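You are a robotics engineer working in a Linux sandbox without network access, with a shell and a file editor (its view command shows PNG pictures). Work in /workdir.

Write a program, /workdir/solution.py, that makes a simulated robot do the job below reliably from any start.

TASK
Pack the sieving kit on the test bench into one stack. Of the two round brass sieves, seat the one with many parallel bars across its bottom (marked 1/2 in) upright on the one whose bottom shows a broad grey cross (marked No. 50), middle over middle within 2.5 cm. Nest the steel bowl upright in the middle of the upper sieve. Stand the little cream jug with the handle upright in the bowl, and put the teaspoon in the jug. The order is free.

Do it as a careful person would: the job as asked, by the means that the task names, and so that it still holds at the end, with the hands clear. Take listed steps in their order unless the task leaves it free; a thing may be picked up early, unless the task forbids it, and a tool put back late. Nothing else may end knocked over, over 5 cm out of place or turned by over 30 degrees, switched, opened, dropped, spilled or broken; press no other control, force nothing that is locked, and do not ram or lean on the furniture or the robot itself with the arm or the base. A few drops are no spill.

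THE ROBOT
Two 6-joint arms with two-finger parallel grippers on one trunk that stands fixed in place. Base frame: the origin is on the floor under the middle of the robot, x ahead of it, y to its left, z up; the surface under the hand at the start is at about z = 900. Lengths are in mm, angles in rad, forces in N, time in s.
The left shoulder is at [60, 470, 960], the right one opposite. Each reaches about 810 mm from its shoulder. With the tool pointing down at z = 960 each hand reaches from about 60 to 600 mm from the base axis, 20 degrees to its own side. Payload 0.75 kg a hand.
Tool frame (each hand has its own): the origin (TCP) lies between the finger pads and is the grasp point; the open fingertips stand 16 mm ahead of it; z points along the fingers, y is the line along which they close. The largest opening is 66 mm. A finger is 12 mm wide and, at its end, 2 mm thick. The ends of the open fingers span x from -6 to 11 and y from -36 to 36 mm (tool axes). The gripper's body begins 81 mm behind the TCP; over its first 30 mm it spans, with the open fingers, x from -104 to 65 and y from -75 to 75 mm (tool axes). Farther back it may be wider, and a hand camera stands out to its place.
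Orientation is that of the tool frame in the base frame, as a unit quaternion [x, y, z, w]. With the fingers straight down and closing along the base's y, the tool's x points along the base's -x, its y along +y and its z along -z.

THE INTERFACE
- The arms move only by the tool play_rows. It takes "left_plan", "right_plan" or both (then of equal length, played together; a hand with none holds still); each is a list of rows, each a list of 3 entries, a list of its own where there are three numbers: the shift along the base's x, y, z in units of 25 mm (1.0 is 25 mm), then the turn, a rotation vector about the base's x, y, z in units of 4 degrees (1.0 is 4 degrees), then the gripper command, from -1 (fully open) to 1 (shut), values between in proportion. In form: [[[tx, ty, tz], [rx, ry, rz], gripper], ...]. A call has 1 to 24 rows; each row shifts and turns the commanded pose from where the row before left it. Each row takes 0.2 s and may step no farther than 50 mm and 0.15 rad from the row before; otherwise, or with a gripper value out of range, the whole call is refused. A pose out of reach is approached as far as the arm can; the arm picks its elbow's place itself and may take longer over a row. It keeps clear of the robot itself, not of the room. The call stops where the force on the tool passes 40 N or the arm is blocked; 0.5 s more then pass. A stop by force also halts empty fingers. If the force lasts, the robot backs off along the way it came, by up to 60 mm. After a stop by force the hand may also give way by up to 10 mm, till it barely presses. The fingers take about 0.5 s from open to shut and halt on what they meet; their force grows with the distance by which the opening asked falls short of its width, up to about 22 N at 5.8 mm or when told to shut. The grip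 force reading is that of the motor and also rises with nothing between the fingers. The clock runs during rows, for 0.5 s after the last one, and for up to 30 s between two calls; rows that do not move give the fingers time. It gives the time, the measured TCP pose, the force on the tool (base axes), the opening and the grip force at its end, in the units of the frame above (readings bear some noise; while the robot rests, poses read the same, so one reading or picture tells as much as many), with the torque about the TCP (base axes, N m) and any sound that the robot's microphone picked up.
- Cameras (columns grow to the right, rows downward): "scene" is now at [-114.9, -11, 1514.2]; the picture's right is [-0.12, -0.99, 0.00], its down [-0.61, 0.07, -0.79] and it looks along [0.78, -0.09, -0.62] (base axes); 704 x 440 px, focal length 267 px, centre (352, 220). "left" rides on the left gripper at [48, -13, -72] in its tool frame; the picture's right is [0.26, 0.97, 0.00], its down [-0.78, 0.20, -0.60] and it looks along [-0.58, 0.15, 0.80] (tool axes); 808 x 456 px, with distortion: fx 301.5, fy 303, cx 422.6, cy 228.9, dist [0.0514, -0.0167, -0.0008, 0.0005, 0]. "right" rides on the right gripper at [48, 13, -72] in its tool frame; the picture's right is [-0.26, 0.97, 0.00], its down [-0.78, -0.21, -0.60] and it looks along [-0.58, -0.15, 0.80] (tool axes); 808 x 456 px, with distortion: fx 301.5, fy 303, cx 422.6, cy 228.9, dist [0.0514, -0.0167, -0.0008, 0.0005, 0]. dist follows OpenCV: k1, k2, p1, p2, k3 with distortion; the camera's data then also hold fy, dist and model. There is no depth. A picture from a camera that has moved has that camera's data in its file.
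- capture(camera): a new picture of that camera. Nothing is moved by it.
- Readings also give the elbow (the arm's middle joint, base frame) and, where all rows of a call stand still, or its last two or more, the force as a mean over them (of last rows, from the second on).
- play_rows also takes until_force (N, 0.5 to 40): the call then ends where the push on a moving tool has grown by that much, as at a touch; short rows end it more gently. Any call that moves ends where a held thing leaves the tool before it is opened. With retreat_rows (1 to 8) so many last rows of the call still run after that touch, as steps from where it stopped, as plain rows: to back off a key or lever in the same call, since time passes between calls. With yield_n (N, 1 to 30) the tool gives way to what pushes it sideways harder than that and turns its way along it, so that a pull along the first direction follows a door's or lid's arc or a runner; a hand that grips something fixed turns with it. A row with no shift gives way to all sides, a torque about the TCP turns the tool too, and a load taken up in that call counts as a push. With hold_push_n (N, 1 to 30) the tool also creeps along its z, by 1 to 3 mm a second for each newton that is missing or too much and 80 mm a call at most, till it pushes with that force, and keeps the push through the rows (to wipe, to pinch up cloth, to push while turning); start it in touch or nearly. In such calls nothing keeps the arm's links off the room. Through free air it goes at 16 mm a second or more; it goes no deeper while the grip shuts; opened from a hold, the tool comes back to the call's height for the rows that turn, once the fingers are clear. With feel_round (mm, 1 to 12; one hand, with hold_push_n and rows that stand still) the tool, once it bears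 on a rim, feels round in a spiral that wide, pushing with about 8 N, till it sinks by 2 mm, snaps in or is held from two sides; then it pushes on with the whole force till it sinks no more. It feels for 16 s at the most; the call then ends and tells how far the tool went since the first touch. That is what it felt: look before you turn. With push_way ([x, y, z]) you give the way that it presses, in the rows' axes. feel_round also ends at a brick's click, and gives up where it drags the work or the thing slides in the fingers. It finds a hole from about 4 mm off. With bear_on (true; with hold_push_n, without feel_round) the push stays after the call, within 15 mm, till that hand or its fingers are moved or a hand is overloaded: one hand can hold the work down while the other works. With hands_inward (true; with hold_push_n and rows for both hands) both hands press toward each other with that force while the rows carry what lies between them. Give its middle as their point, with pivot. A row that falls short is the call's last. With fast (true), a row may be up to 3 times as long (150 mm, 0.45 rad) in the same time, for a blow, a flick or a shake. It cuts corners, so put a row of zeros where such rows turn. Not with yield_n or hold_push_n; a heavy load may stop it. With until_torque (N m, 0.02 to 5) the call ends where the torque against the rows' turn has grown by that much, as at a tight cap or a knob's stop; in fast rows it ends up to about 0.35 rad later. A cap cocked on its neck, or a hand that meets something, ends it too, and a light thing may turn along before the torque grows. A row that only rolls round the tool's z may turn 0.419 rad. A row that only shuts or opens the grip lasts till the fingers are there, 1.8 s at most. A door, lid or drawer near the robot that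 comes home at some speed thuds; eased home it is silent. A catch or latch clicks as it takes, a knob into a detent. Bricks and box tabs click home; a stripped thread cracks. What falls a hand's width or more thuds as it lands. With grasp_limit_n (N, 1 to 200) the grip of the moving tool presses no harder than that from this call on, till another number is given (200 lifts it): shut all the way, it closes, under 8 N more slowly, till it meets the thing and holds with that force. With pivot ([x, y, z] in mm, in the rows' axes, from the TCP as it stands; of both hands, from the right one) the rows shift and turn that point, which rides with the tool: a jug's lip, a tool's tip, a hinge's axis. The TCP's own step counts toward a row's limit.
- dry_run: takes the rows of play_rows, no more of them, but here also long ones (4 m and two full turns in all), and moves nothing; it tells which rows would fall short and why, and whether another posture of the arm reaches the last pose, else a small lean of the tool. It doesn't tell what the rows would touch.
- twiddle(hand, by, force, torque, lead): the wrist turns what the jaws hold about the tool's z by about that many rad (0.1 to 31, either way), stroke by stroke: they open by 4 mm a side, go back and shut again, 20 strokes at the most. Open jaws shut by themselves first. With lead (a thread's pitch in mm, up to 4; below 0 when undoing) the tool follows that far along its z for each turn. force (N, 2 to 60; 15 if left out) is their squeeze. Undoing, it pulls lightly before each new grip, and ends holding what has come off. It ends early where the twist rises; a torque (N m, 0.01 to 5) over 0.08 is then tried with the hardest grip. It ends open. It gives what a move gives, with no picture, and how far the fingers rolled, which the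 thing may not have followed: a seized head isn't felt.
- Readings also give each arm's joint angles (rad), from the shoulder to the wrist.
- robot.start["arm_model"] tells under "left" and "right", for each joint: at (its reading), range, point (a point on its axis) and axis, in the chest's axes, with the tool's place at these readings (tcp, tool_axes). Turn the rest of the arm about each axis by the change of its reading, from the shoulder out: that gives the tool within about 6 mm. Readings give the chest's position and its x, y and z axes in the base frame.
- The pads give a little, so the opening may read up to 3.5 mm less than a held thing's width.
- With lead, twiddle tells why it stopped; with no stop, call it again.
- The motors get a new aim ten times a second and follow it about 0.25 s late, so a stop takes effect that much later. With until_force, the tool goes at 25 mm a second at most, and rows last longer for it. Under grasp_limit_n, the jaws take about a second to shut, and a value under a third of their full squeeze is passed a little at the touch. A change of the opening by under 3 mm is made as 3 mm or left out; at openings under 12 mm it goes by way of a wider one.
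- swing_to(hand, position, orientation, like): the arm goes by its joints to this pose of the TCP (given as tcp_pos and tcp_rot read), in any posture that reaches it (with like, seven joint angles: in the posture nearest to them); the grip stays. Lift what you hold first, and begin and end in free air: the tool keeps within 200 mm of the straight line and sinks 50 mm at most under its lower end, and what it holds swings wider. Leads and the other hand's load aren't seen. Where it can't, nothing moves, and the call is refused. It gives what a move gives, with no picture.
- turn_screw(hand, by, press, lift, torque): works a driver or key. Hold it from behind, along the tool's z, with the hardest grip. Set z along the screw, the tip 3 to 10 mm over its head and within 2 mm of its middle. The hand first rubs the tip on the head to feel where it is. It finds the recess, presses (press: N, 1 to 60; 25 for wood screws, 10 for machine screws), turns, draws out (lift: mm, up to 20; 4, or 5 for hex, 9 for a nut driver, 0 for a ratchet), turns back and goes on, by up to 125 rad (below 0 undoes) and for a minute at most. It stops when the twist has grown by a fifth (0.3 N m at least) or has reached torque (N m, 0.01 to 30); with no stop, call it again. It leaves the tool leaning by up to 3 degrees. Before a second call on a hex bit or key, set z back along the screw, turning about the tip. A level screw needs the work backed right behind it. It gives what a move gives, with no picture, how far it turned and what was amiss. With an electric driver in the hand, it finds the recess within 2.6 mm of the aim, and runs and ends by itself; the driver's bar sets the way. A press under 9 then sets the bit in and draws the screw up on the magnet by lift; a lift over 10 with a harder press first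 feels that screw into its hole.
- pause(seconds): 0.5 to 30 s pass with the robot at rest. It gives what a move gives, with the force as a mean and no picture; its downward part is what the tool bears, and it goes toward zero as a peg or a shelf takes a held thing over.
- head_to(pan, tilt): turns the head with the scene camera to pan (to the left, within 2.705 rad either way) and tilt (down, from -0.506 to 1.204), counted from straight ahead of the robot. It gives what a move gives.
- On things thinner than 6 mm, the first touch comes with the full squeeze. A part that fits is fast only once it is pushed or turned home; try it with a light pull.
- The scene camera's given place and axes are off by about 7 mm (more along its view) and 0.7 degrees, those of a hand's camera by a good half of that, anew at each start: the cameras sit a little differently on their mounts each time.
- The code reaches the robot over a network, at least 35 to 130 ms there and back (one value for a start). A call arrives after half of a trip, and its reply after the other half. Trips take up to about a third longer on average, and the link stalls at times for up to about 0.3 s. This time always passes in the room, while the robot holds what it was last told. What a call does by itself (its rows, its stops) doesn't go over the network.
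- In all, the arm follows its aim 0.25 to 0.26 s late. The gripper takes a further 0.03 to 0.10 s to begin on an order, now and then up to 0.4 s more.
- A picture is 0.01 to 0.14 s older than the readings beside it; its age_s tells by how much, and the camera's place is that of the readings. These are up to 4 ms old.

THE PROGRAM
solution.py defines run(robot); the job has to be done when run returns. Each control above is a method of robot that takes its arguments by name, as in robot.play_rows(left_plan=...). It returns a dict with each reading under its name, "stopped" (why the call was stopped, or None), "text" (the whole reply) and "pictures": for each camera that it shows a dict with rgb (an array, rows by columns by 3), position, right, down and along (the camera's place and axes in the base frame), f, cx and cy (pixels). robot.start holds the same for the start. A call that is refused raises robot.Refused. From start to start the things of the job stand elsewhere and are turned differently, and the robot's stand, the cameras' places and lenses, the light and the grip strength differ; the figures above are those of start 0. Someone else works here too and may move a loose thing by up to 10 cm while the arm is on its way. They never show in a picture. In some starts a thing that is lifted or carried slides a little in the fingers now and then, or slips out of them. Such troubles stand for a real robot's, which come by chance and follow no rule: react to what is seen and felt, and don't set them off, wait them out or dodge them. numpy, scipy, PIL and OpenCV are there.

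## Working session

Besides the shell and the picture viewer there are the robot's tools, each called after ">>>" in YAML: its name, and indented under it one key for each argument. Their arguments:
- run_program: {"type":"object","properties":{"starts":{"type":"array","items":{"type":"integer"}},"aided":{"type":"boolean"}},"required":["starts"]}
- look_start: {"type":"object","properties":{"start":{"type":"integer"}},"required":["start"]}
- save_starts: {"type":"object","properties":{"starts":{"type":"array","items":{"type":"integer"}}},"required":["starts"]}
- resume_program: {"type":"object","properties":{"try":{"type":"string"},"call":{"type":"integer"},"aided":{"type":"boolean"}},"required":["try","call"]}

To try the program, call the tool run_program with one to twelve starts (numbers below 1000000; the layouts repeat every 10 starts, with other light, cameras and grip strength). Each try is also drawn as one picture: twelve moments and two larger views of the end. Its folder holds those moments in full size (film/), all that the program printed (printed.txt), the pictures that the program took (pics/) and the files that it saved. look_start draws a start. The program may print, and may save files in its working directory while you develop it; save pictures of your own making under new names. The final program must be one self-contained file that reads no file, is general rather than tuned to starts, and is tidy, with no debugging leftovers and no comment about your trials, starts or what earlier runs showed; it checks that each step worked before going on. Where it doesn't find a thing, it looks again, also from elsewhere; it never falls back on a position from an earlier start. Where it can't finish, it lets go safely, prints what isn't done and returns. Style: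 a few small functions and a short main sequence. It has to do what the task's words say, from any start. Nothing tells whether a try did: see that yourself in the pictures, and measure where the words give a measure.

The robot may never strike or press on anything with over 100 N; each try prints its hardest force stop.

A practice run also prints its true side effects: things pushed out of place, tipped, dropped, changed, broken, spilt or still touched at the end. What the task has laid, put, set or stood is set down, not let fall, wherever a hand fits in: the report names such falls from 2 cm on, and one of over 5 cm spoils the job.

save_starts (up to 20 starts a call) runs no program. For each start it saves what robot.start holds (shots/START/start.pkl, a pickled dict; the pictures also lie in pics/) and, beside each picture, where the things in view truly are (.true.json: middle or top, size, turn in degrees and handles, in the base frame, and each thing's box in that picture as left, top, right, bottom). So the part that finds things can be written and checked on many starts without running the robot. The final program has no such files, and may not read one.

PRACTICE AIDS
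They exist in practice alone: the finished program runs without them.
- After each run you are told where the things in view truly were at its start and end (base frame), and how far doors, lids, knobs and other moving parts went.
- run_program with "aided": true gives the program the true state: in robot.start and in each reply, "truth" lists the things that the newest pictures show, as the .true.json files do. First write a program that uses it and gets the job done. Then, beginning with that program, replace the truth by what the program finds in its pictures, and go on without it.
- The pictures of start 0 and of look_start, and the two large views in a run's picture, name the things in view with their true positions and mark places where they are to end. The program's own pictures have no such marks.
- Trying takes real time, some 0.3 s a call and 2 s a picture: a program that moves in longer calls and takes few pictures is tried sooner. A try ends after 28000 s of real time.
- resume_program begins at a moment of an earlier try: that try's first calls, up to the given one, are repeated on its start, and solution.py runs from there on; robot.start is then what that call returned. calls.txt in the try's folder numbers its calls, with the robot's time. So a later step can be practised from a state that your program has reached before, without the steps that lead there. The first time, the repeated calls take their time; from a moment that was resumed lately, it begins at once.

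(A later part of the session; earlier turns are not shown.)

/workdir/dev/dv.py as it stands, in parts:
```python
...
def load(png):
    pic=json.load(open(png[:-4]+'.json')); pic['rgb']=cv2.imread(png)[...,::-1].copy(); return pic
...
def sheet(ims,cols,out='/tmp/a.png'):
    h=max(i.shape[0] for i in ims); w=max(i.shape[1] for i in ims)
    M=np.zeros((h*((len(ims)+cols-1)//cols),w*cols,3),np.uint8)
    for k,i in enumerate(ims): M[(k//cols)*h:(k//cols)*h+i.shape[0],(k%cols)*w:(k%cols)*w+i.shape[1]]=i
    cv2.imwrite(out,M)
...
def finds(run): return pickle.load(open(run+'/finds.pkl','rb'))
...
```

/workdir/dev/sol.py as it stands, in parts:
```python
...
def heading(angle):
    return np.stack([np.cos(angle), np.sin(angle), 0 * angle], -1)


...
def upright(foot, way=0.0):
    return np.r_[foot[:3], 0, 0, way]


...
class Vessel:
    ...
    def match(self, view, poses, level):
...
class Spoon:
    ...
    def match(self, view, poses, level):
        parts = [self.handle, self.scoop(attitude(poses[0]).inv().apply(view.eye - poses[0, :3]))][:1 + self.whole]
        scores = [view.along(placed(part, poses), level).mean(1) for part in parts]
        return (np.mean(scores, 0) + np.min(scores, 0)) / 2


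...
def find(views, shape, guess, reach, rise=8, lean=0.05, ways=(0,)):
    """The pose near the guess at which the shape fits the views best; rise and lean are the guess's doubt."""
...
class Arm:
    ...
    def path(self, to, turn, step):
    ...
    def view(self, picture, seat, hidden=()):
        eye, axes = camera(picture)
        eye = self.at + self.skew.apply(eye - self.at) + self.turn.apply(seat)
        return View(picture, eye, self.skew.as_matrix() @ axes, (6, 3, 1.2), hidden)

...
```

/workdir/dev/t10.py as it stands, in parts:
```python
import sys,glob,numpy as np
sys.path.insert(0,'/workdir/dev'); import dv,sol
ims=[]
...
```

```bash
cd /workdir/runs; c() { cut -c1-165 | sed 's/lean \[0 0 0\] //; s/  */ /g'; }; awk '/#66 /{exit} 1' 017_start7/notes.txt | grep -vE "scan .*(sieve|bowl|jug)|Looking|^==" | c; echo; echo ------ 8; awk '/#39 /{exit} 1' 017_start8/notes.txt | grep -vE "scan .*(sieve|bowl|jug)|Looking|^==" | c
```

```text
 #1 l d [-51 0 2] at [ 255 469 1161] F [ 9 -1 7] gap 65.9 
 #2 r d [ -37 -263 -2] at [ 254 -470 1162] F [8 0 7] gap 65.9 
 scan_spoon [(478, -102, 0), (373, -428, 265), (331, 475, 95)]
 #5 l d [ 79 -443 -30] at [ 328 30 1125] F [-11 18 -13] gap 65.9 
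 find ['s6'] jug q0.77 [ 478 -211 900] d[0 0 0] lean [ 0 0 310] ERR [27 5 0] true [ 452 -217 900] tilt 0 yaw 4.0
 find ['l7'] jug q0.73 [ 466 -226 887] d[-13 -14 -13] lean [ -2 -2 310] ERR [ 14 -9 -13] true [ 452 -217 900] tilt 0 yaw 4.0
 #8 r d [236 369 -96] at [ 472 -122 1068] F [-6 -6 -2] gap 65.9 
 #9 r d [ 16 19 -52] at [ 490 -102 994] F [21 19 5] gap 65.9 
 #10 r d [-2 0 21] at [ 489 -102 1010] F [ 2 0 -7] gap 65.9 
 find ['r11'] teaspoon q0.54 [ 452 -109 897] d[-26 -6 -3] lean [ 0 0 -6] ERR [-8 6 -3] true [ 460 -115 907] tilt 0 yaw 0.0
 #12 r d [-87 -1 -8] at [ 402 -103 1014] F [14 16 5] gap 28.0 
 #13 r d [ 1 -1 -62] at [ 399 -103 964] F [5 6 4] gap 28.0 
 #14 r d [ 4 0 -12] at [ 402 -105 956] F [-6 -5 1] gap 28.0 
 find ['r15'] teaspoon q0.55 [ 453 -124 900] d[ 1 -15 0] lean [ 0 0 -7] ERR [-7 -9 0] true [ 460 -115 907] tilt 0 yaw 0.0
 #16 r d [ 0 -12 -17] at [ 401 -116 935] F [4 8 4] gap 23.9 
 #17 r d [ 0 -1 4] at [ 402 -117 935] F [5 7 0] gap 23.9 
 #18 r d [-1 0 4] at [ 401 -119 932] F [12 13 0] gap 23.9 
 #19 r d [0 2 7] at [ 400 -119 934] F [ 3 3 -7] gap 23.9 
 #20 r d [ 1 2 -5] at [ 403 -116 935] F [12 14 0] gap 23.9 
 #21 r PUSH 3.3s [0 0 0] at [ 403 -115 915] F [ 2 4 15] gap 23.2 
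 #22 r d [-2 -2 1] at [ 402 -116 915] F [-5 -7 3] gap 24.4 
 #23 r d [0 0 0] at [ 402 -116 915] F [-5 -5 5] gap 1.7 
!! SETBACK ('the fingers missed the teaspoon',)
 #24 l d [-78 444 34] at [ 253 470 1162] F [ 4 -1 -3] gap 65.9 
 #25 r d [0 0 0] at [ 402 -118 915] F [ 1 -1 10] gap 23.2 
 #26 r d [ 0 0 30] at [ 400 -120 926] F [-4 -5 -6] gap 23.7 
 #27 r d [ 3 2 64] at [ 404 -115 982] F [ 1 1 -8] gap 23.7 
 #28 r d [ 0 0 108] at [ 404 -114 1109] F [-13 -15 -11] gap 23.7 
 #29 r d [-154 -356 51] at [ 254 -470 1164] F [8 0 7] gap 65.9 
 scan_spoon [(478, -92, 5), (335, 216, 265), (373, -438, 265)]
 #32 l d [ 83 -444 -34] at [ 334 30 1125] F [-9 15 -9] gap 65.9 
 find ['s33'] jug q0.77 [ 480 -212 900] d[-1 0 0] lean [ 0 0 310] ERR [29 5 0] true [ 452 -217 900] tilt 0 yaw 4.0
 find ['l34'] jug q0.67 [ 452 -210 879] d[-29 2 -21] lean [ -1 -1 310] ERR [ 0 7 -21] true [ 452 -217 900] tilt 0 yaw 4.0
 #35 r d [224 364 -94] at [ 471 -114 1067] F [-6 -7 -3] gap 65.9 
 #36 r d [ 9 15 -4] at [ 471 -113 1066] F [-4 -4 1] gap 65.9 
 #37 r d [ 16 22 -51] at [487 -91 994] F [23 23 5] gap 65.9 
 #38 r d [-1 0 21] at [ 487 -90 1012] F [ 4 3 -4] gap 65.9 
 find ['r39'] teaspoon q0.64 [458 -95 900] d[-21 -3 0] lean [0 0 2] ERR [-3 6 0] true [ 461 -101 907] tilt 18 yaw 9.0
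 #40 r d [-79 -7 -10] at [ 409 -96 1011] F [13 16 4] gap 28.0 
 #41 r d [ -1 -2 -59] at [404 -99 961] F [7 8 3] gap 28.0 
 #42 r d [ 4 1 -9] at [406 -99 958] F [-11 -13 -4] gap 28.0 
 #43 r d [ 2 2 -6] at [407 -98 951] F [-12 -13 -3] gap 28.0 
 find ['r44'] teaspoon q0.47 [ 458 -111 900] d[ 1 -16 0] lean [ 0 0 -1] ERR [ -3 -10 0] true [ 461 -101 907] tilt 18 yaw 9.0
 #45 r d [ 1 -12 -12] at [ 409 -107 936] F [2 4 2] gap 23.9 
 #46 r d [-1 -4 3] at [ 408 -111 931] F [10 12 1] gap 23.9 
 #47 r d [0 0 8] at [ 408 -111 936] F [13 15 1] gap 23.9 
 #48 r d [ 0 0 -7] at [ 409 -110 933] F [11 12 1] gap 23.9 
 #49 r PUSH 3.4s [0 0 0] at [ 408 -111 915] F [1 1 9] gap 23.4 
 #50 r d [0 0 1] at [ 408 -111 915] F [-8 -9 0] gap 24.2 
 #51 r d [0 0 0] at [ 408 -110 917] F [-4 -6 3] gap 0.0 
!! SETBACK ('the fingers missed the teaspoon',)
 #52 l d [-84 444 34] at [ 252 470 1161] F [ 2 -1 -7] gap 65.9 
 #53 r d [0 0 0] at [ 408 -110 916] F [2 3 6] gap 22.0 
 #54 r d [ 0 0 30] at [ 407 -112 929] F [-3 -4 -6] gap 22.0 
 #55 r d [ 1 2 62] at [ 411 -109 985] F [ 0 0 -7] gap 22.0 
 #56 r d [ 0 0 105] at [ 410 -108 1108] F [-14 -17 -12] gap 22.0 
 #57 r d [-161 -362 52] at [ 255 -470 1165] F [8 1 9] gap 65.9 
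 scan_spoon [(370, -428, 265), (552, 471, 5), (335, -263, 90)]
 #60 l d [ 79 -445 -33] at [ 329 31 1127] F [-9 15 -9] gap 65.9 
 find ['s61'] jug q0.79 [ 475 -211 900] d[-1 0 0] lean [ 0 0 305] ERR [23 6 1] true [ 452 -217 900] tilt 0 yaw 4.0
 find ['l62'] jug q0.61 [ 449 -201 875] d[-26 10 -25] lean [ -1 -1 305] ERR [ -3 16 -25] true [ 452 -217 900] tilt 0 yaw 4.0
 #63 r d [114 6 -99] at [ 360 -464 1066] F [-9 1 -5] gap 65.9 
 #64 r d [ 7 0 -51] at [ 369 -465 1019] F [ 0 -1 5] gap 65.9 
 find ['r65'] teaspoon q0.34 [ 382 -334 905] d[12 94 5] lean [ 0 0 273] ERR [ -80 -235 5] true [462 -99 907] tilt 18 yaw 17.0
!! SETBACK ('the teaspoon has been moved',)

------ 8
 #1 l d [-50 0 -24] at [ 253 472 1159] F [ 8 -2 10] gap 66.1 
 #2 r d [ -58 -187 -26] at [ 254 -468 1166] F [10 0 10] gap 66.1 
 scan_spoon [(394, -165, 0)]
 #5 l d [ 15 -469 -28] at [ 265 8 1125] F [-7 16 -9] gap 66.1 
 find ['s6'] jug q0.75 [ 380 -253 900] d[0 0 0] lean [ 0 0 10] ERR [-18 -3 1] true [ 398 -250 900] tilt 0 yaw 0.0
 find ['l7'] jug q0.70 [ 400 -246 887] d[ 20 7 -13] lean [-4 1 10] ERR [ 2 4 -13] true [ 398 -250 900] tilt 0 yaw 0.0
 #8 r d [ 152 305 -100] at [ 399 -167 1060] F [-12 -12 -7] gap 66.1 
 #9 r d [ 5 2 -45] at [ 404 -162 1014] F [5 5 5] gap 66.1 
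 find ['r10'] teaspoon q0.37 [ 374 -125 897] d[-21 41 -3] lean [ 0 0 -7] ERR [-36 40 -3] true [ 410 -165 907] tilt 0 yaw 0.0
!! SETBACK ('the teaspoon has been moved',)
 #11 l d [-15 465 34] at [ 250 465 1164] F [ -4 -1 -10] gap 66.1 
 #12 r d [ 0 0 77] at [ 403 -165 1085] F [-9 -9 -8] gap 66.1 
 #13 r d [-153 -305 75] at [ 256 -470 1166] F [11 0 6] gap 66.1 
 scan_spoon [(394, -162, 0)]
 #16 l d [ 17 -460 -36] at [ 264 9 1126] F [-8 15 -8] gap 66.1 
 find ['s17'] jug q0.75 [ 382 -248 900] d[0 0 0] lean [0 0 5] ERR [-17 2 1] true [ 398 -250 900] tilt 0 yaw 0.0
 find ['l18'] jug q0.66 [ 400 -227 877] d[ 18 21 -23] lean [-2 1 5] ERR [ 1 23 -23] true [ 398 -250 900] tilt 0 yaw 0.0
 #19 r d [ 149 308 -101] at [ 399 -165 1063] F [-12 -12 -6] gap 66.1 
 #20 r d [ 6 3 -48] at [ 405 -158 1017] F [4 4 5] gap 66.1 
 find ['r21'] teaspoon q0.37 [ 379 -125 896] d[-15 37 -4] lean [ 0 0 -5] ERR [-31 40 -4] true [ 410 -165 907] tilt 0 yaw 0.0
 #22 r d [-76 37 -15] at [ 333 -119 987] F [11 14 1] gap 28.1 
 #23 r d [ -4 -1 -35] at [ 328 -123 965] F [ 8 11 9] gap 27.9 
 #24 r d [ 1 2 -13] at [ 328 -122 965] F [-1 0 15] gap 27.2 
 #25 r d [ 0 2 -13] at [ 329 -121 965] F [-12 -18 19] gap 27.0 
 #26 r d [ 0 0 -13] at [ 331 -118 964] F [-3 -6 -2] gap 27.9 the force on the tool passed its limit at 40 N (the readings 
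!! SETBACK ('stopped in row 1 (right hand): the force on the tool passed its limit at 40 N (the readings are from after the stop); the commanded pose is now the meas
 #27 l d [-15 464 32] at [ 245 469 1167] F [ -6 -1 -12] gap 66.1 
 #28 r d [ 0 0 125] at [ 333 -115 1082] F [-3 -4 -8] gap 28.1 
 #29 r d [ -83 -355 78] at [ 253 -472 1173] F [ 4 1 -4] gap 66.1 
 scan_spoon [(391, -172, 0), (345, 419, 90)]
 #32 l d [ 23 -473 -39] at [ 275 -1 1127] F [-5 11 -6] gap 66.1 
 find ['s33'] jug q0.79 [ 380 -258 900] d[0 0 0] lean [0 0 5] ERR [-18 -8 0] true [ 398 -250 900] tilt 0 yaw 0.0
 find ['l34'] jug q0.61 [ 403 -217 876] d[ 23 41 -24] lean [-1 0 5] ERR [ 4 33 -23] true [ 398 -250 900] tilt 0 yaw 0.0
 #35 r d [ 149 301 -109] at [ 394 -176 1062] F [-11 -12 -6] gap 66.1 
 #36 r d [ 7 4 -48] at [ 402 -169 1019] F [2 1 5] gap 66.1 
 find ['r37'] teaspoon q0.36 [ 376 -119 901] d[-15 53 1] lean [ 0 0 -9] ERR [-34 46 1] true [ 410 -165 907] tilt 0 yaw 0.0
!! SETBACK ('the teaspoon has been moved',)
 #38 l d [-24 472 34] at [ 244 468 1160] F [ -4 -1 -10] gap 66.1 
```

```bash
cd /workdir/runs; python3 - <<'EOF'
import cv2,numpy as np,sys
sys.path.insert(0,'/workdir/dev'); import dv
fs=['017_start7/v011r.jpg','017_start7/v015r.jpg','017_start7/v039r.jpg','017_start7/v044r.jpg','017_start8/v010r.jpg','017_start8/v021r.jpg']
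ims=[]
for f in fs:
    im=cv2.imread(f)[::-1,::-1][:,60:740].copy(); cv2.putText(im,f,(3,14),0,0.5,(0,255,0)); ims.append(im[60:])
dv.sheet(ims,2)
EOF
```

```text
(no output)
```

View /tmp/a.png

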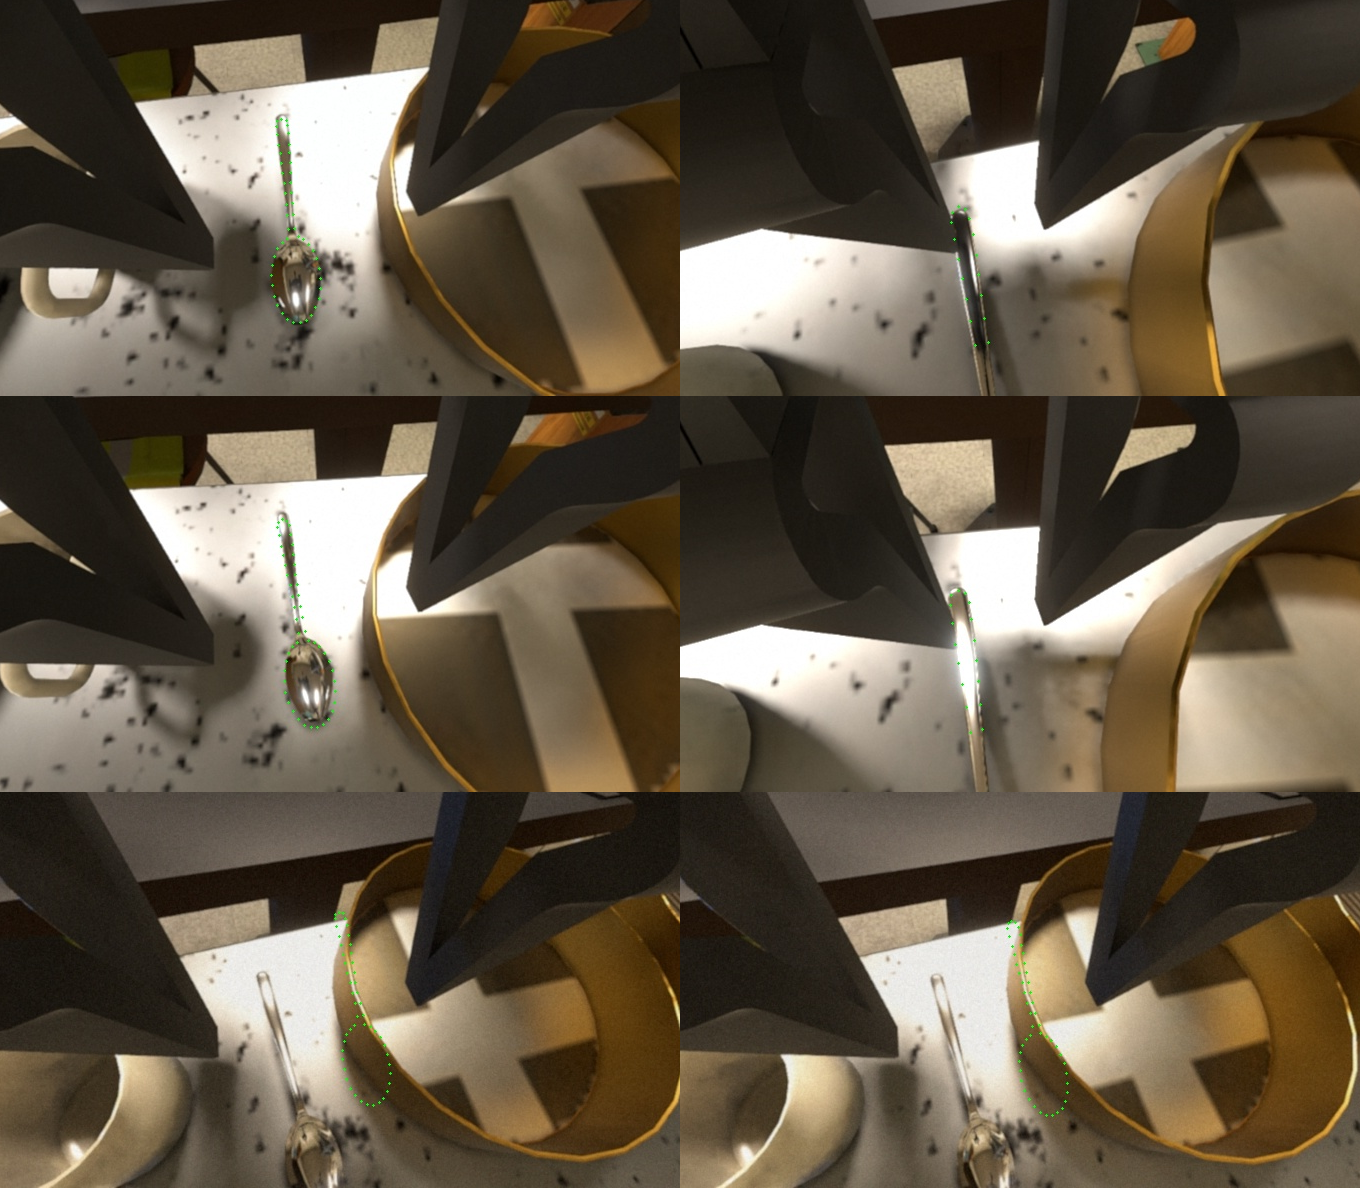

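```bash
cd /workdir; cat > dev/t11.py <<'EOF'
import sys,glob,pickle,numpy as np
sys.path.insert(0,'/workdir/dev'); import dv,sol
for d in sys.argv[1:]:
    L=pickle.load(open(d+'/log.pkl','rb')); T0=[c[2]['truth'] for c in L if c[0]=='capture' and c[1]['camera']=='scene'][0]
    sv=min([t for t in T0 if 'sieve' in t['name']],key=lambda t:t['centre'][1]); j=[t for t in T0 if 'jug' in t['name']][0]
    S=sol.upright(np.r_[sv['centre'][:2],900]); J=sol.upright(np.r_[j['centre'][:2],900]-13.5*sol.heading(np.radians(j['yaw'])))
    for f in [f for f in dv.finds(d) if f['kind']=='find' and f['shape']=='teaspoon' and len(f['views'])==1][:2]:
        v=dv.view(d,f['views'][0]); out=[]
        for shape,P in((sol.CROSS,S),(sol.JUG,J)):
            shape.least=-1; p=sol.find([v],shape,P,40,lean=0.08); out.append('%s q%.2f d%s lean %s'%(shape.name[:3],shape.match(v,p[None],2)[0],(p-P)[:3].round(),np.degrees(p[3:5]).round(1)))
        print(d[5:],v.n,*out,'| spoon err',(f['pose'][:3]-f['truth'][0])[:2].round(),np.degrees(f['pose'][5]).round())
EOF
python3 dev/t11.py runs/016* runs/017_start[2789]
```

```text
016_start0 11 No. q0.56 d[-50.  20.   2.] lean [-0.1 -1.3] jug q0.15 d[29. 24. -3.] lean [0.3 8.6] | spoon err [ 1. -2.] -3.0
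016_start0 15 No. q0.05 d[-12.  15.  -2.] lean [ 2.7 -3.6] jug q0.14 d[ 0.  1. -2.] lean [-1.5  0.7] | spoon err [-0. -2.] -2.0
016_start1 11 No. q0.46 d[-3. -6. -7.] lean [-1.9  0.9] jug q0.10 d[ 26. -11.  -6.] lean [-1.6  4. ] | spoon err [ 2. -7.] 1.0
016_start1 15 No. q0.14 d[ 2. -6. -2.] lean [-2.9 -3.7] jug q0.06 d[ 8. -3. -2.] lean [-1.3  1.9] | spoon err [ 2. -2.] 4.0
016_start3 11 No. q0.57 d[  9.  -6. -13.] lean [-3.9 -3.2] jug q0.15 d[ 8. 40. -0.] lean [-6.9  0.9] | spoon err [14. -7.] -2.0
016_start3 15 No. q0.30 d[  3. -38.  -9.] lean [8.5 3.7] jug q0.14 d[30. 25. -7.] lean [-7.7  0.5] | spoon err [ 8. -1.] 1.0
017_start2 11 No. q0.60 d[13. -4. -6.] lean [-2.4  0. ] jug q0.15 d[  8.  32. -10.] lean [-2.   1.7] | spoon err [ 1. -6.] -5.0
017_start2 15 No. q0.15 d[14. -9. -3.] lean [-2.8 -1.4] jug q0.11 d[-0. -3. -5.] lean [ 0.3 -2.1] | spoon err [ 5. -9.] -4.0
017_start7 11 No. q0.40 d[ 7.  7. -7.] lean [2.3 2.6] jug q0.06 d[10.  2. -1.] lean [-2.9 -2.3] | spoon err [-8.  6.] -6.0
017_start7 15 No. q0.14 d[ 14. -13.  -1.] lean [2.6 4.8] jug q0.15 d[-8. 13. -7.] lean [-3.  -5.1] | spoon err [-7. -9.] -7.0
017_start8 10 No. q0.58 d[ -8. -15. -12.] lean [-4.5 -1.3] jug q0.15 d[11. -5. -1.] lean [3.6 2.3] | spoon err [-36.  40.] -7.0
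017_start8 21 No. q0.57 d[ -7. -14. -10.] lean [-4.1 -0.9] jug q0.17 d[ 17. -13. -10.] lean [ 2.7 -1.7] | spoon err [-31.  40.] -5.0
017_start9 11 No. q0.45 d[-7. -1. -3.] lean [-1.5  1.7] jug q0.21 d[14. -1.  2.] lean [ 1.9 -2.5] | spoon err [ 3. -5.] 2.0
017_start9 15 No. q0.16 d[-4.  3. -4.] lean [-2.2 -1.5] jug q0.23 d[9. 6. 2.] lean [ 2.2 -1.1] | spoon err [1. 0.] 3.0
```

```bash
cd /workdir/runs; c() { cut -c1-165 | sed 's/lean \[0 0 0\] //; s/  */ /g'; }; awk '/#117 /{f=1} /#129 /{exit} f' 017_start7/notes.txt | grep -vE "Looking|^==" | c; echo ...; awk '/#172 /{f=1} /#184 /{exit} f' 017_start7/notes.txt | grep -vE "scan|Looking|^==" | c; echo ...;  awk '/#221 /{f=1} /#245 /{exit} f' 017_start7/notes.txt | grep -vE "scan|Looking|^==" | c
```

```text
 #117 l d [-83 442 36] at [ 251 468 1162] F [ 0 0 -9] gap 65.9 
 #118 r d [ 0 0 72] at [ 374 -464 1081] F [-4 -1 -8] gap 65.9 
 #119 r d [-124 -6 79] at [ 254 -470 1162] F [ 1 -1 -8] gap 65.9 
 scan ['s121'] 1/2 in sieve q0.69 [506 58 900] ERR [22 18 0] true [484 40 900] tilt 0 yaw 89.0
 scan ['s121'] No. 50 sieve q0.66 [471 290 900] ERR [16 24 0] true [455 266 900] tilt 0 yaw 178.0
 scan ['s121'] jug q0.78 [ 481 -211 900] ERR [30 6 0] true [ 452 -217 900] tilt 0 yaw 4.0
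 scan ['s121'] bowl q0.48 [ 482 -396 900] ERR [30 -1 0] true [ 452 -395 900] tilt 0 yaw 92.0
 #122 r d [ 71 313 -32] at [ 321 -160 1130] F [-6 -9 -7] gap 65.9 
 find ['s123'] No. 50 sieve q0.71 [503 57 900] d[-2 0 0] ERR [19 17 0] true [484 40 900] tilt 0 yaw 89.0
 find ['r124'] No. 50 sieve q0.74 [480 36 893] d[-23 -22 -7] lean [3 4 0] ERR [-4 -4 -7] true [484 40 900] tilt 0 yaw 89.0
 plan ((0, -99, 30), array([ 0., -70., -100.]))
 #125 l d [191 -99 -44] at [ 436 373 1118] F [-13 4 -10] gap 65.9 
 #126 l d [ 6 -3 -48] at [ 446 369 1075] F [5 1 7] gap 65.9 
 find ['l127'] 1/2 in sieve q0.33 [509 315 912] d[38 25 12] lean [-1 2 0] ERR [54 49 12] true [455 266 900] tilt 0 yaw 178.0
!! SETBACK ('the 1/2 in sieve has been moved',)
 #128 l d [-196 101 85] at [ 254 468 1158] F [9 0 9] gap 65.9 
...
...
 #221 l d [ 45 -222 -33] at [ 294 253 1130] F [-1 2 3] gap 65.5 
 find ['s222'] 1/2 in sieve q0.61 [502 58 952] d[0 0 0] ERR [20 16 0] true [482 42 952] tilt 0 yaw 155.0
 find ['l223'] 1/2 in sieve q0.71 [484 35 952] d[-18 -23 0] lean [ 0 -1 0] ERR [ 2 -7 0] true [482 42 952] tilt 0 yaw 155.0
 plan ((0, 74, 53), array([42., 70., 90.]))
 #224 r d [173 -74 -40] at [ 421 -543 1120] F [-10 8 -7] gap 65.9 
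 #225 r d [ 3 0 -50] at [ 425 -545 1075] F [ 0 -2 6] gap 65.9 
 find ['r226'] bowl q0.64 [ 480 -401 916] d[ 2 -6 16] lean [ 1 -3 0] ERR [28 -6 16] true [ 452 -395 900] tilt 0 yaw 92.0
 #227 r d [-67 111 -41] at [ 359 -435 1027] F [10 -6 1] gap 35.8 
 #228 r d [ 23 31 -32] at [ 381 -404 1002] F [ 0 -2 7] gap 35.8 
 #229 r d [ 2 0 -6] at [ 382 -403 993] F [-7 1 -1] gap 35.8 
 #230 r d [ 11 12 -14] at [ 392 -392 979] F [-5 0 3] gap 35.8 
 #231 r d [ 10 13 -16] at [ 404 -379 965] F [ 0 -2 6] gap 35.8 
 #232 r d [0 0 0] at [ 404 -378 963] F [-3 -1 1] gap 2.7 
 #233 r d [ 0 0 150] at [ 407 -378 1100] F [ 2 0 -8] gap 2.7 
 #234 r d [ 17 350 -2] at [ 422 -30 1101] F [-12 -11 -9] gap 2.2 
 #235 r d [ 4 87 0] at [ 427 59 1099] F [-14 -18 -10] gap 2.2 
 find ['s236', 'l237'] 1/2 in sieve q0.54 [501 58 952] d[-1 0 0] ERR [19 16 0] true [482 42 952] tilt 0 yaw 155.0
!! SETBACK ('the bowl is not where it was expected',)
 find ['s236', 'l237'] bowl q0.17 [ 499 61 1042] d[-2 3 -6] lean [ 0 -1 20] ERR [ 1 -18 -4] true [ 498 79 1046] tilt 8 yaw 121.0
Lifting again: the bowl is not where it was expected
 #238 r d [ 0 0 12] at [ 427 60 1111] F [-16 -20 -11] gap 2.2 
 #239 l d [ 2 -1 1] at [ 295 251 1128] F [ -7 9 -10] gap 65.5 
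 find ['s240'] 1/2 in sieve q0.54 [500 58 952] d[-1 0 0] ERR [18 16 0] true [482 42 952] tilt 0 yaw 155.0
 find ['l241'] 1/2 in sieve q0.64 [480 36 946] d[-20 -22 -6] lean [0 1 0] ERR [-2 -6 -6] true [482 42 952] tilt 0 yaw 155.0
 #242 r d [-1 -1 2] at [ 425 61 1112] F [-5 -5 -2] gap 2.2 
 find ['s243', 'l244'] 1/2 in sieve q0.59 [500 59 952] d[0 0 0] ERR [18 17 0] true [482 42 952] tilt 0 yaw 155.0
!! SETBACK ('the bowl is not where it was expected',)
 find ['s243', 'l244'] bowl q0.18 [ 496 62 1059] d[-2 2 -1] lean [-2 -3 20] ERR [ -1 -19 1] true [ 497 81 1058] tilt 8 yaw 122.0
Lifting again: the bowl is not where it was expected
```

```bash
cd /workdir/runs; python3 - <<'EOF'
import cv2,numpy as np,sys
sys.path.insert(0,'/workdir/dev'); import dv
fs=['017_start7/v127l.jpg','017_start7/v226r.jpg','017_start7/v237l.jpg','017_start7/v236s.jpg']
ims=[]
for f in fs:
    im=cv2.imread(f)
    if 's.jpg' not in f: im=im[::-1,::-1][:,60:740].copy()
    else: im=im[:,:680].copy()
    cv2.putText(im,f,(3,34),0,0.5,(0,255,0)); ims.append(im)
dv.sheet(ims,2)
EOF
grep -E "find \['[lr][0-9]+'\] (1/2|bowl|No)" 01[67]*/notes.txt | sed 's/\/notes.txt: *find//; s/true.*//; s/  */ /g' | awk '{k=$1; c[k]++; if (c[k]<=9) print}' | grep -v 016_start0 | cut -c5-
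```

```text
start1 ['r52'] No. 50 sieve q0.73 [429 25 888] d[ -3 -14 -12] lean [-1 -1 0] ERR [ -1 -5 -12] 
start1 ['l55'] 1/2 in sieve q0.64 [431 265 890] d[ -1 4 -10] lean [4 0 0] ERR [ 4 16 -10] 
start1 ['l85'] 1/2 in sieve q0.71 [440 32 951] d[ 9 -7 -1] lean [ 0 -1 0] ERR [11 1 -1] 
start1 ['r88'] bowl q0.50 [ 390 -373 900] d[-10 -5 0] lean [1 2 0] ERR [-10 4 1] 
start1 ['l116'] bowl q0.70 [432 34 955] d[ 0 -3 -1] lean [ 0 -1 0] ERR [ 5 6 -1] 
start1 ['l136'] bowl q0.71 [423 40 953] d[-11 3 -3] lean [1 0 0] ERR [-4 12 -2] 
start1 ['l154'] bowl q0.66 [428 33 953] d[-6 -3 -3] lean [ 0 -1 0] ERR [ 1 5 -3] 
start3 ['r68'] No. 50 sieve q0.72 [480 -11 888] d[ 3 -17 -12] lean [-3 -2 0] ERR [ 19 -17 -12] 
start3 ['l71'] 1/2 in sieve q0.68 [445 278 894] d[-21 12 -6] lean [4 1 0] ERR [-6 13 -6] 
start3 ['l101'] 1/2 in sieve q0.74 [460 11 940] d[-18 8 -12] lean [2 0 0] ERR [ -2 7 -12] 
start3 ['r104'] bowl q0.58 [ 426 -301 887] d[-39 4 -13] lean [-1 4 0] ERR [-19 -4 -13] 
start3 ['l134'] bowl q0.72 [459 3 952] d[-24 5 -4] lean [0 0 0] ERR [-5 4 -3] 
start2 ['r50'] No. 50 sieve q0.66 [455 -39 885] d[-10 -32 -15] lean [-1 1 0] ERR [ 13 -21 -15] 
start2 ['l54'] 1/2 in sieve q0.68 [487 212 899] d[-18 -14 -1] lean [ 1 -1 0] ERR [ 7 2 -1] 
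start2 ['l84'] 1/2 in sieve q0.70 [448 -17 953] d[-17 -11 1] lean [-1 1 0] ERR [ 5 -1 1] 
start2 ['r87'] bowl q0.58 [ 429 -395 898] d[-30 -3 -2] lean [1 4 0] ERR [-9 1 -1] 
start2 ['l116'] bowl q0.63 [446 -15 959] d[-18 -8 3] lean [ 0 -1 0] ERR [6 3 4] 
start2 ['l136'] bowl q0.65 [442 -12 956] d[-27 -3 0] lean [0 0 0] ERR [2 6 1] 
start5 ['r47'] No. 50 sieve q0.72 [428 -16 901] d[10 -1 1] lean [1 0 0] ERR [5 3 1] 
start5 ['l50'] 1/2 in sieve q0.64 [433 211 893] d[15 11 -7] lean [ 4 -1 0] ERR [ 6 11 -7] 
start5 ['l80'] 1/2 in sieve q0.77 [430 -26 951] d[ 17 -14 -1] lean [-1 0 0] ERR [ 5 -5 -1] 
start5 ['r83'] bowl q0.55 [ 397 -413 901] d[ 8 -19 1] lean [ 0 -1 0] ERR [ 4 -2 2] 
start5 ['l111'] No. 50 sieve q0.40 [428 -24 884] d[-37 -14 -16] lean [3 4 0] ERR [ 5 -5 -16] 
start5 ['r117'] 1/2 in sieve q0.57 [425 -19 950] d[10 -7 -2] lean [-1 -1 0] ERR [ 0 2 -2] 
start6 ['r51'] No. 50 sieve q0.73 [433 -25 909] d[15 0 9] lean [2 0 0] ERR [12 3 9] 
start6 ['l54'] 1/2 in sieve q0.62 [432 222 891] d[ 7 9 -9] lean [ 4 -1 0] ERR [ 2 12 -9] 
start6 ['l84'] 1/2 in sieve q0.76 [415 -40 951] d[ -1 -12 -1] lean [0 0 0] ERR [ -6 -10 -1] 
start6 ['r87'] bowl q0.60 [ 407 -464 900] d[ 9 -11 0] lean [-2 -2 0] ERR [ 8 -10 0] 
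start7 ['r124'] No. 50 sieve q0.74 [480 36 893] d[-23 -22 -7] lean [3 4 0] ERR [-4 -4 -7] 
start7 ['l127'] 1/2 in sieve q0.33 [509 315 912] d[38 25 12] lean [-1 2 0] ERR [54 49 12] 
start7 ['r134'] No. 50 sieve q0.68 [497 25 896] d[ -3 -31 -4] lean [1 1 0] ERR [ 13 -15 -4] 
start7 ['l137'] 1/2 in sieve q0.36 [510 317 910] d[41 29 10] lean [1 1 0] ERR [55 51 10] 
start7 ['r145'] No. 50 sieve q0.66 [502 22 896] d[ 0 -34 -4] lean [0 0 0] ERR [ 18 -18 -4] 
start7 ['l148'] 1/2 in sieve q0.36 [511 315 913] d[41 26 13] lean [0 0 0] ERR [56 49 13] 
start7 ['r155'] No. 50 sieve q0.66 [502 23 897] d[ -2 -35 -3] lean [0 0 0] ERR [ 18 -17 -3] 
start7 ['l158'] 1/2 in sieve q0.35 [512 314 914] d[41 25 14] lean [0 1 0] ERR [57 48 14] 
start7 ['r165'] No. 50 sieve q0.66 [502 22 896] d[ 1 -34 -4] lean [0 0 0] ERR [ 18 -18 -4] 
start8 ['r83'] No. 50 sieve q0.67 [388 -21 885] d[ 8 -3 -15] lean [-3 -2 0] ERR [-12 -3 -15] 
start8 ['l86'] 1/2 in sieve q0.58 [422 241 886] d[ 18 25 -14] lean [6 1 0] ERR [ 0 27 -14] 
start8 ['l116'] 1/2 in sieve q0.58 [411 -4 936] d[ 32 14 -16] lean [3 0 0] ERR [ 11 14 -16] 
start8 ['r119'] bowl q0.56 [ 369 -415 897] d[ 3 12 -3] lean [2 3 0] ERR [-20 11 -2] 
start8 ['l135'] 1/2 in sieve q0.68 [412 -14 944] d[30 0 -8] lean [0 0 0] ERR [12 4 -8] 
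start8 ['r138'] bowl q0.58 [ 405 -438 897] d[10 1 -3] lean [1 3 0] ERR [-15 6 -3] 
start8 ['l167'] No. 50 sieve q0.36 [406 -12 885] d[-26 -3 -15] lean [4 3 0] ERR [ 6 6 -15] 
start8 ['r173'] 1/2 in sieve q0.55 [402 -29 945] d[ 23 -10 -7] lean [-2 -1 0] ERR [ 2 -10 -7] 
start8 ['l190'] No. 50 sieve q0.48 [417 -31 913] d[ 39 -12 13] lean [-3 -1 0] ERR [ 20 -12 13] 
start9 ['r50'] No. 50 sieve q0.73 [491 -15 894] d[-5 -4 -6] lean [-1 -1 0] ERR [-1 4 -6] 
start9 ['l53'] 1/2 in sieve q0.64 [521 222 901] d[ 1 -1 1] lean [ 1 -3 0] ERR [6 3 1] 
start9 ['l83'] 1/2 in sieve q0.73 [484 -28 947] d[-12 -15 -5] lean [0 1 0] ERR [-12 -8 -5] 
start9 ['r86'] bowl q0.57 [ 451 -425 897] d[ -8 -18 -3] lean [0 1 0] ERR [-7 0 -3] 
start9 ['l114'] bowl q0.64 [488 -31 958] d[ -8 -17 2] lean [-1 -1 0] ERR [ -9 -10 3] 
start9 ['l140'] bowl q0.56 [484 -24 952] d[-11 -10 -4] lean [1 0 0] ERR [-13 -3 -3] 
start9 ['l156'] bowl q0.62 [477 -20 957] d[-13 -10 0] lean [0 1 0] ERR [-16 -3 1] 
```

View /tmp/a.png

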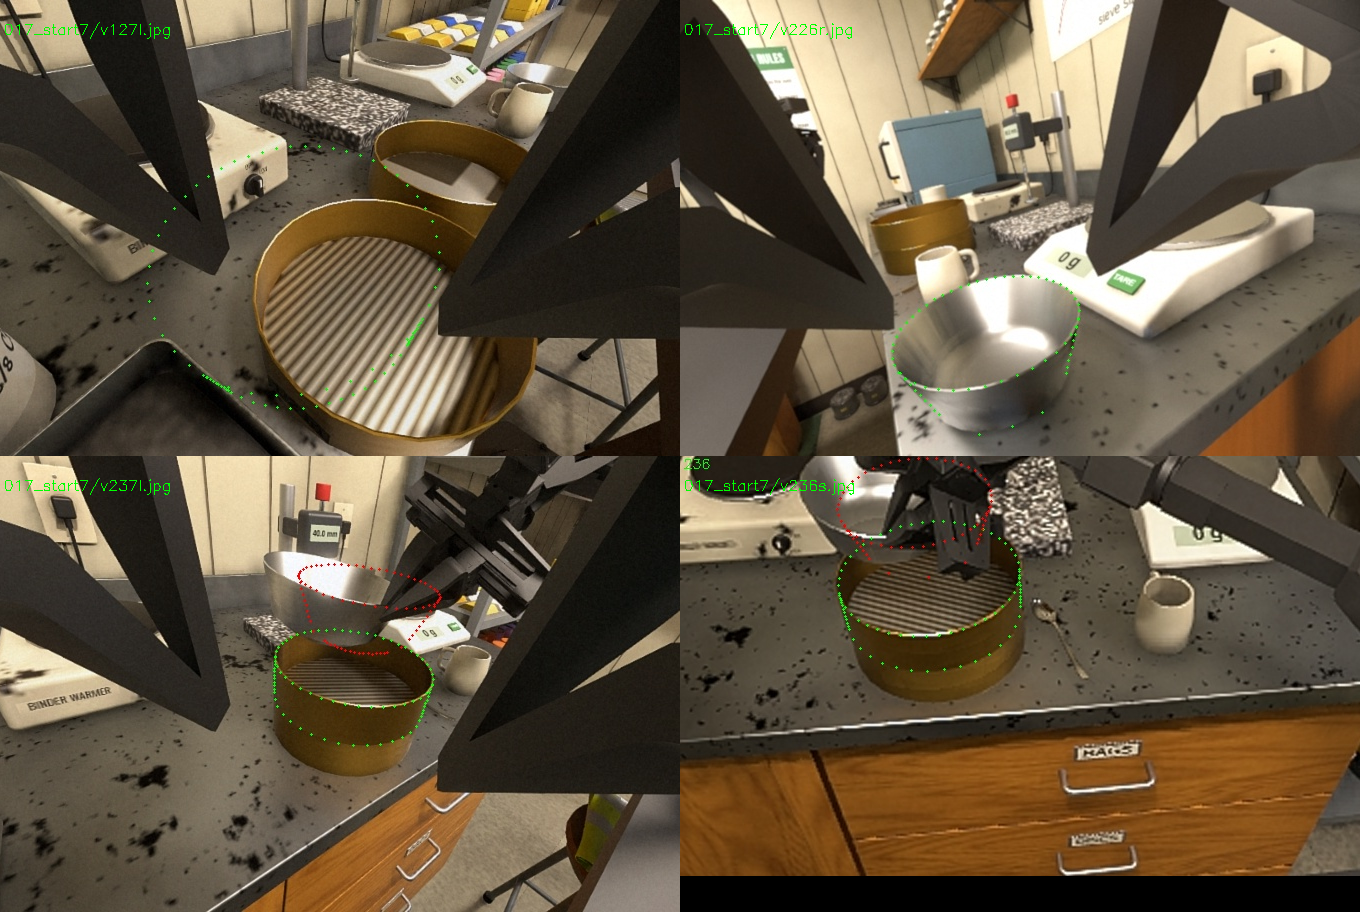

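```bash
cd /workdir/runs; c() { cut -c1-165 | sed 's/lean \[0 0 0\] //; s/  */ /g'; }; awk '/#119 /{f=1} /#114 /{f=1} /#126 /{exit} f' 017_start8/notes.txt | grep -vE "scan|Looking|^==" | c; echo ...; awk '/#144 /{f=1} /#187 /{exit} f' 017_start8/notes.txt | grep -vE "scan.*(jug|bowl)|Looking" | c; for s in 4 5 6; do echo "-- $s"; ls 017_start$s | wc -l; tail -2 017_start$s/notes.txt | c; grep -c SETBACK 017_start$s/notes.txt; done; free -m; dmesg 2>/dev/null | tail -3; cat /sys/fs/cgroup/memory.events 2>/dev/null
```

```text
 #114 l d [ -26 -254 -33] at [ 224 218 1135] F [1 1 7] gap 65.7 
 find ['s115'] 1/2 in sieve q0.60 [380 -18 952] d[0 0 0] ERR [-20 0 0] true [400 -18 952] tilt 0 yaw -102.0
 find ['l116'] 1/2 in sieve q0.58 [411 -4 936] d[ 32 14 -16] lean [3 0 0] ERR [ 11 14 -16] true [400 -18 952] tilt 0 yaw -102.0
 plan ((0, 74, 53), array([ 0., 60., 110.]))
 #117 r d [ 73 -30 -45] at [ 322 -499 1118] F [-4 1 1] gap 66.1 
 #118 r d [ 1 -3 -48] at [ 326 -502 1069] F [6 2 6] gap 66.1 
 find ['r119'] bowl q0.56 [ 369 -415 897] d[ 3 12 -3] lean [2 3 0] ERR [-20 11 -2] true [ 389 -426 900] tilt 0 yaw -84.0
 #120 r d [-39 132 -25] at [ 286 -371 1045] F [4 4 7] gap 36.0 
 #121 r d [ 16 -8 -53] at [ 299 -380 996] F [0 2 6] gap 36.0 
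 #122 r d [ 8 -2 -26] at [ 307 -382 970] F [-1 1 8] gap 36.0 
 #123 r d [ 6 -3 -21] at [ 314 -382 950] F [-1 2 9] gap 35.8 
 #124 r d [0 0 0] at [ 314 -383 949] F [0 0 6] gap 0.0 
!! SETBACK ('the fingers missed the bowl',)
 #125 l d [ 26 253 27] at [ 249 467 1158] F [ -7 0 -11] gap 65.7 
...
 #144 r d [0 0 0] at [ 351 -404 951] F [0 2 6] gap 2.7 
 #145 r d [ 0 0 162] at [ 352 -404 1099] F [ 1 -1 -10] gap 2.3 
 #146 r d [-37 351 -2] at [ 316 -56 1102] F [ -9 -18 -13] gap 2.3 
 #147 r d [-2 15 0] at [ 314 -41 1101] F [ -7 -14 -8] gap 2.3 
 find ['s148', 'l149'] 1/2 in sieve q0.50 [382 -14 952] d[1 0 0] ERR [-18 4 0] true [400 -18 952] tilt 0 yaw -102.0
 find ['s148', 'l149'] bowl q0.33 [ 367 -19 1046] d[-17 -3 -3] lean [ 3 3 50] ERR [-13 5 2] true [ 380 -24 1044] tilt 6 yaw -49.0
 #150 r d [ 13 8 -33] at [ 326 -33 1071] F [ 0 -1 3] gap 2.3 
 #151 r d [ 1 0 -32] at [ 327 -33 1034] F [3 6 5] gap 2.3 
 find ['s152', 'l153'] 1/2 in sieve q0.34 [382 -14 952] d[0 0 0] ERR [-18 4 0] true [400 -18 952] tilt 0 yaw -102.0
 find ['s152', 'l153'] bowl q0.36 [381 -17 980] d[-1 -2 -1] lean [ 0 -1 50] ERR [-13 2 0] true [394 -19 980] tilt 1 yaw -49.0
 #154 r d [ 2 3 -8] at [ 327 -32 1028] F [-10 -18 -8] gap 2.3 
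 #155 r PUSH 3.6s [0 0 0] at [ 329 -29 1008] F [-2 -3 1] gap 2.3 
 find ['s156', 'l157'] 1/2 in sieve q0.36 [384 -13 952] d[1 1 0] ERR [-16 5 0] true [400 -18 952] tilt 0 yaw -102.0
 find ['s156', 'l157'] bowl q0.41 [385 -13 954] d[2 0 0] lean [ 0 -2 50] ERR [-11 2 -1] true [396 -15 956] tilt 0 yaw -49.0
== let_go ['right']
 #158 r d [0 0 0] at [ 330 -30 1008] F [2 2 4] gap 23.8 
 #159 r d [ 0 0 30] at [ 329 -31 1035] F [ -9 -19 -8] gap 24.3 
 #160 r d [ 1 1 49] at [ 330 -30 1084] F [-10 -21 -11] gap 24.3 
== survey []
 #161 l d [ 22 250 30] at [ 250 465 1159] F [ -8 -1 -11] gap 65.7 
 #162 r d [ -80 -440 75] at [ 256 -466 1161] F [ 5 1 -2] gap 66.1 
 scan ['s164'] 1/2 in sieve q0.57 [379 -19 952] ERR [-21 0 0] true [400 -19 952] tilt 0 yaw -102.0
 scan ['s164'] No. 50 sieve q0.53 [432 -9 900] ERR [32 9 0] true [400 -18 900] tilt 0 yaw -95.0
== stack ['right', 'left', '1/2 in sieve', 'No. 50 sieve']
 #165 l d [ 10 -255 -30] at [ 258 218 1128] F [-5 7 -5] gap 65.7 
 find ['s166'] No. 50 sieve q0.50 [432 -9 900] d[0 0 0] ERR [32 9 0] true [400 -18 900] tilt 0 yaw -95.0
 find ['l167'] No. 50 sieve q0.36 [406 -12 885] d[-26 -3 -15] lean [4 3 0] ERR [ 6 6 -15] true [400 -18 900] tilt 0 yaw -95.0
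 plan ((0, 99, 30), array([ 0., 100., 100.]))
 #168 r d [139 366 10] at [ 364 -169 1171] F [-16 -16 -18] gap 66.1 
 #169 r d [ 30 67 -49] at [ 374 -149 1152] F [-16 -16 -14] gap 66.1 
 #170 r d [ 20 47 -30] at [ 379 -136 1140] F [-12 -12 -9] gap 66.1 
 #171 r d [ 15 34 -18] at [ 381 -132 1137] F [-10 -10 -6] gap 66.1 
 #172 r d [ 13 30 -15] at [ 383 -125 1132] F [-11 -12 -9] gap 66.1 
 find ['r173'] 1/2 in sieve q0.55 [402 -29 945] d[ 23 -10 -7] lean [-2 -1 0] ERR [ 2 -10 -7] true [400 -19 952] tilt 0 yaw -102.0
 #174 r d [-98 83 -56] at [ 284 -41 1056] F [ 1 0 -5] gap 40.0 
 #175 r d [ 0 -1 20] at [ 285 -38 1074] F [ 2 2 -8] gap 40.0 
 #176 r d [ 8 -3 -52] at [ 292 -42 1029] F [11 22 5] gap 40.0 
 #177 r d [ 1 2 -7] at [ 293 -43 1029] F [-3 -5 -6] gap 40.0 
 #178 r d [ 0 2 -7] at [ 294 -43 1030] F [-4 -8 -2] gap 40.0 
 #179 r d [-1 3 -8] at [ 294 -40 1024] F [ -9 -19 -7] gap 40.0 
 #180 r d [ 4 1 -24] at [ 294 -38 1004] F [1 3 7] gap 40.0 
 #181 r d [ 7 -1 -26] at [300 -38 978] F [0 1 7] gap 40.0 
 #182 r d [0 0 0] at [301 -39 975] F [-2 0 7] gap 4.7 
 #183 r d [ 0 0 42] at [ 300 -40 1006] F [ -8 -15 -12] gap 5.6 
 #184 r d [34 14 -1] at [ 333 -28 1006] F [-13 -21 -11] gap 5.9 
 find ['s185', 'l186'] No. 50 sieve q0.33 [427 -12 900] d[-5 -3 0] ERR [30 7 0] true [397 -19 900] tilt 0 yaw -95.0
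!! SETBACK ('the 1/2 in sieve is not where it was expected',)
 find ['s185', 'l186'] 1/2 in sieve q0.15 [438 -24 976] d[ 7 -13 -3] lean [-1 -2 0] ERR [11 -2 23] true [427 -22 953] tilt 1 yaw -109.0
Lifting again: the 1/2 in sieve is not where it was expected
-- 4
4
 #65 r d [ 0 0 99] at [ 468 -100 1034] F [-14 -14 -6] gap 66.0 
 #66 r d [-218 -370 126] at [ 256 -470 1164] F [9 0 7] gap 66.0 
3
-- 5
4
 #125 r d [ 0 0 39] at [ 319 -21 1019] F [-12 -23 -15] gap 3.2 
 #126 r d [ 54 -25 -1] at [ 375 -43 1016] F [5 9 1] gap 3.0 
0
-- 6
4
 #94 r d [ 0 0 159] at [ 341 -420 1101] F [-1 -1 -9] gap 2.2 
 #95 r d [ 12 357 -2] at [ 352 -65 1101] F [-10 -16 -12] gap 2.2 
0
               total        used        free      shared  buff/cache   available
Mem:            3984         342        3572          13         290        3641
Swap:              0           0           0
```

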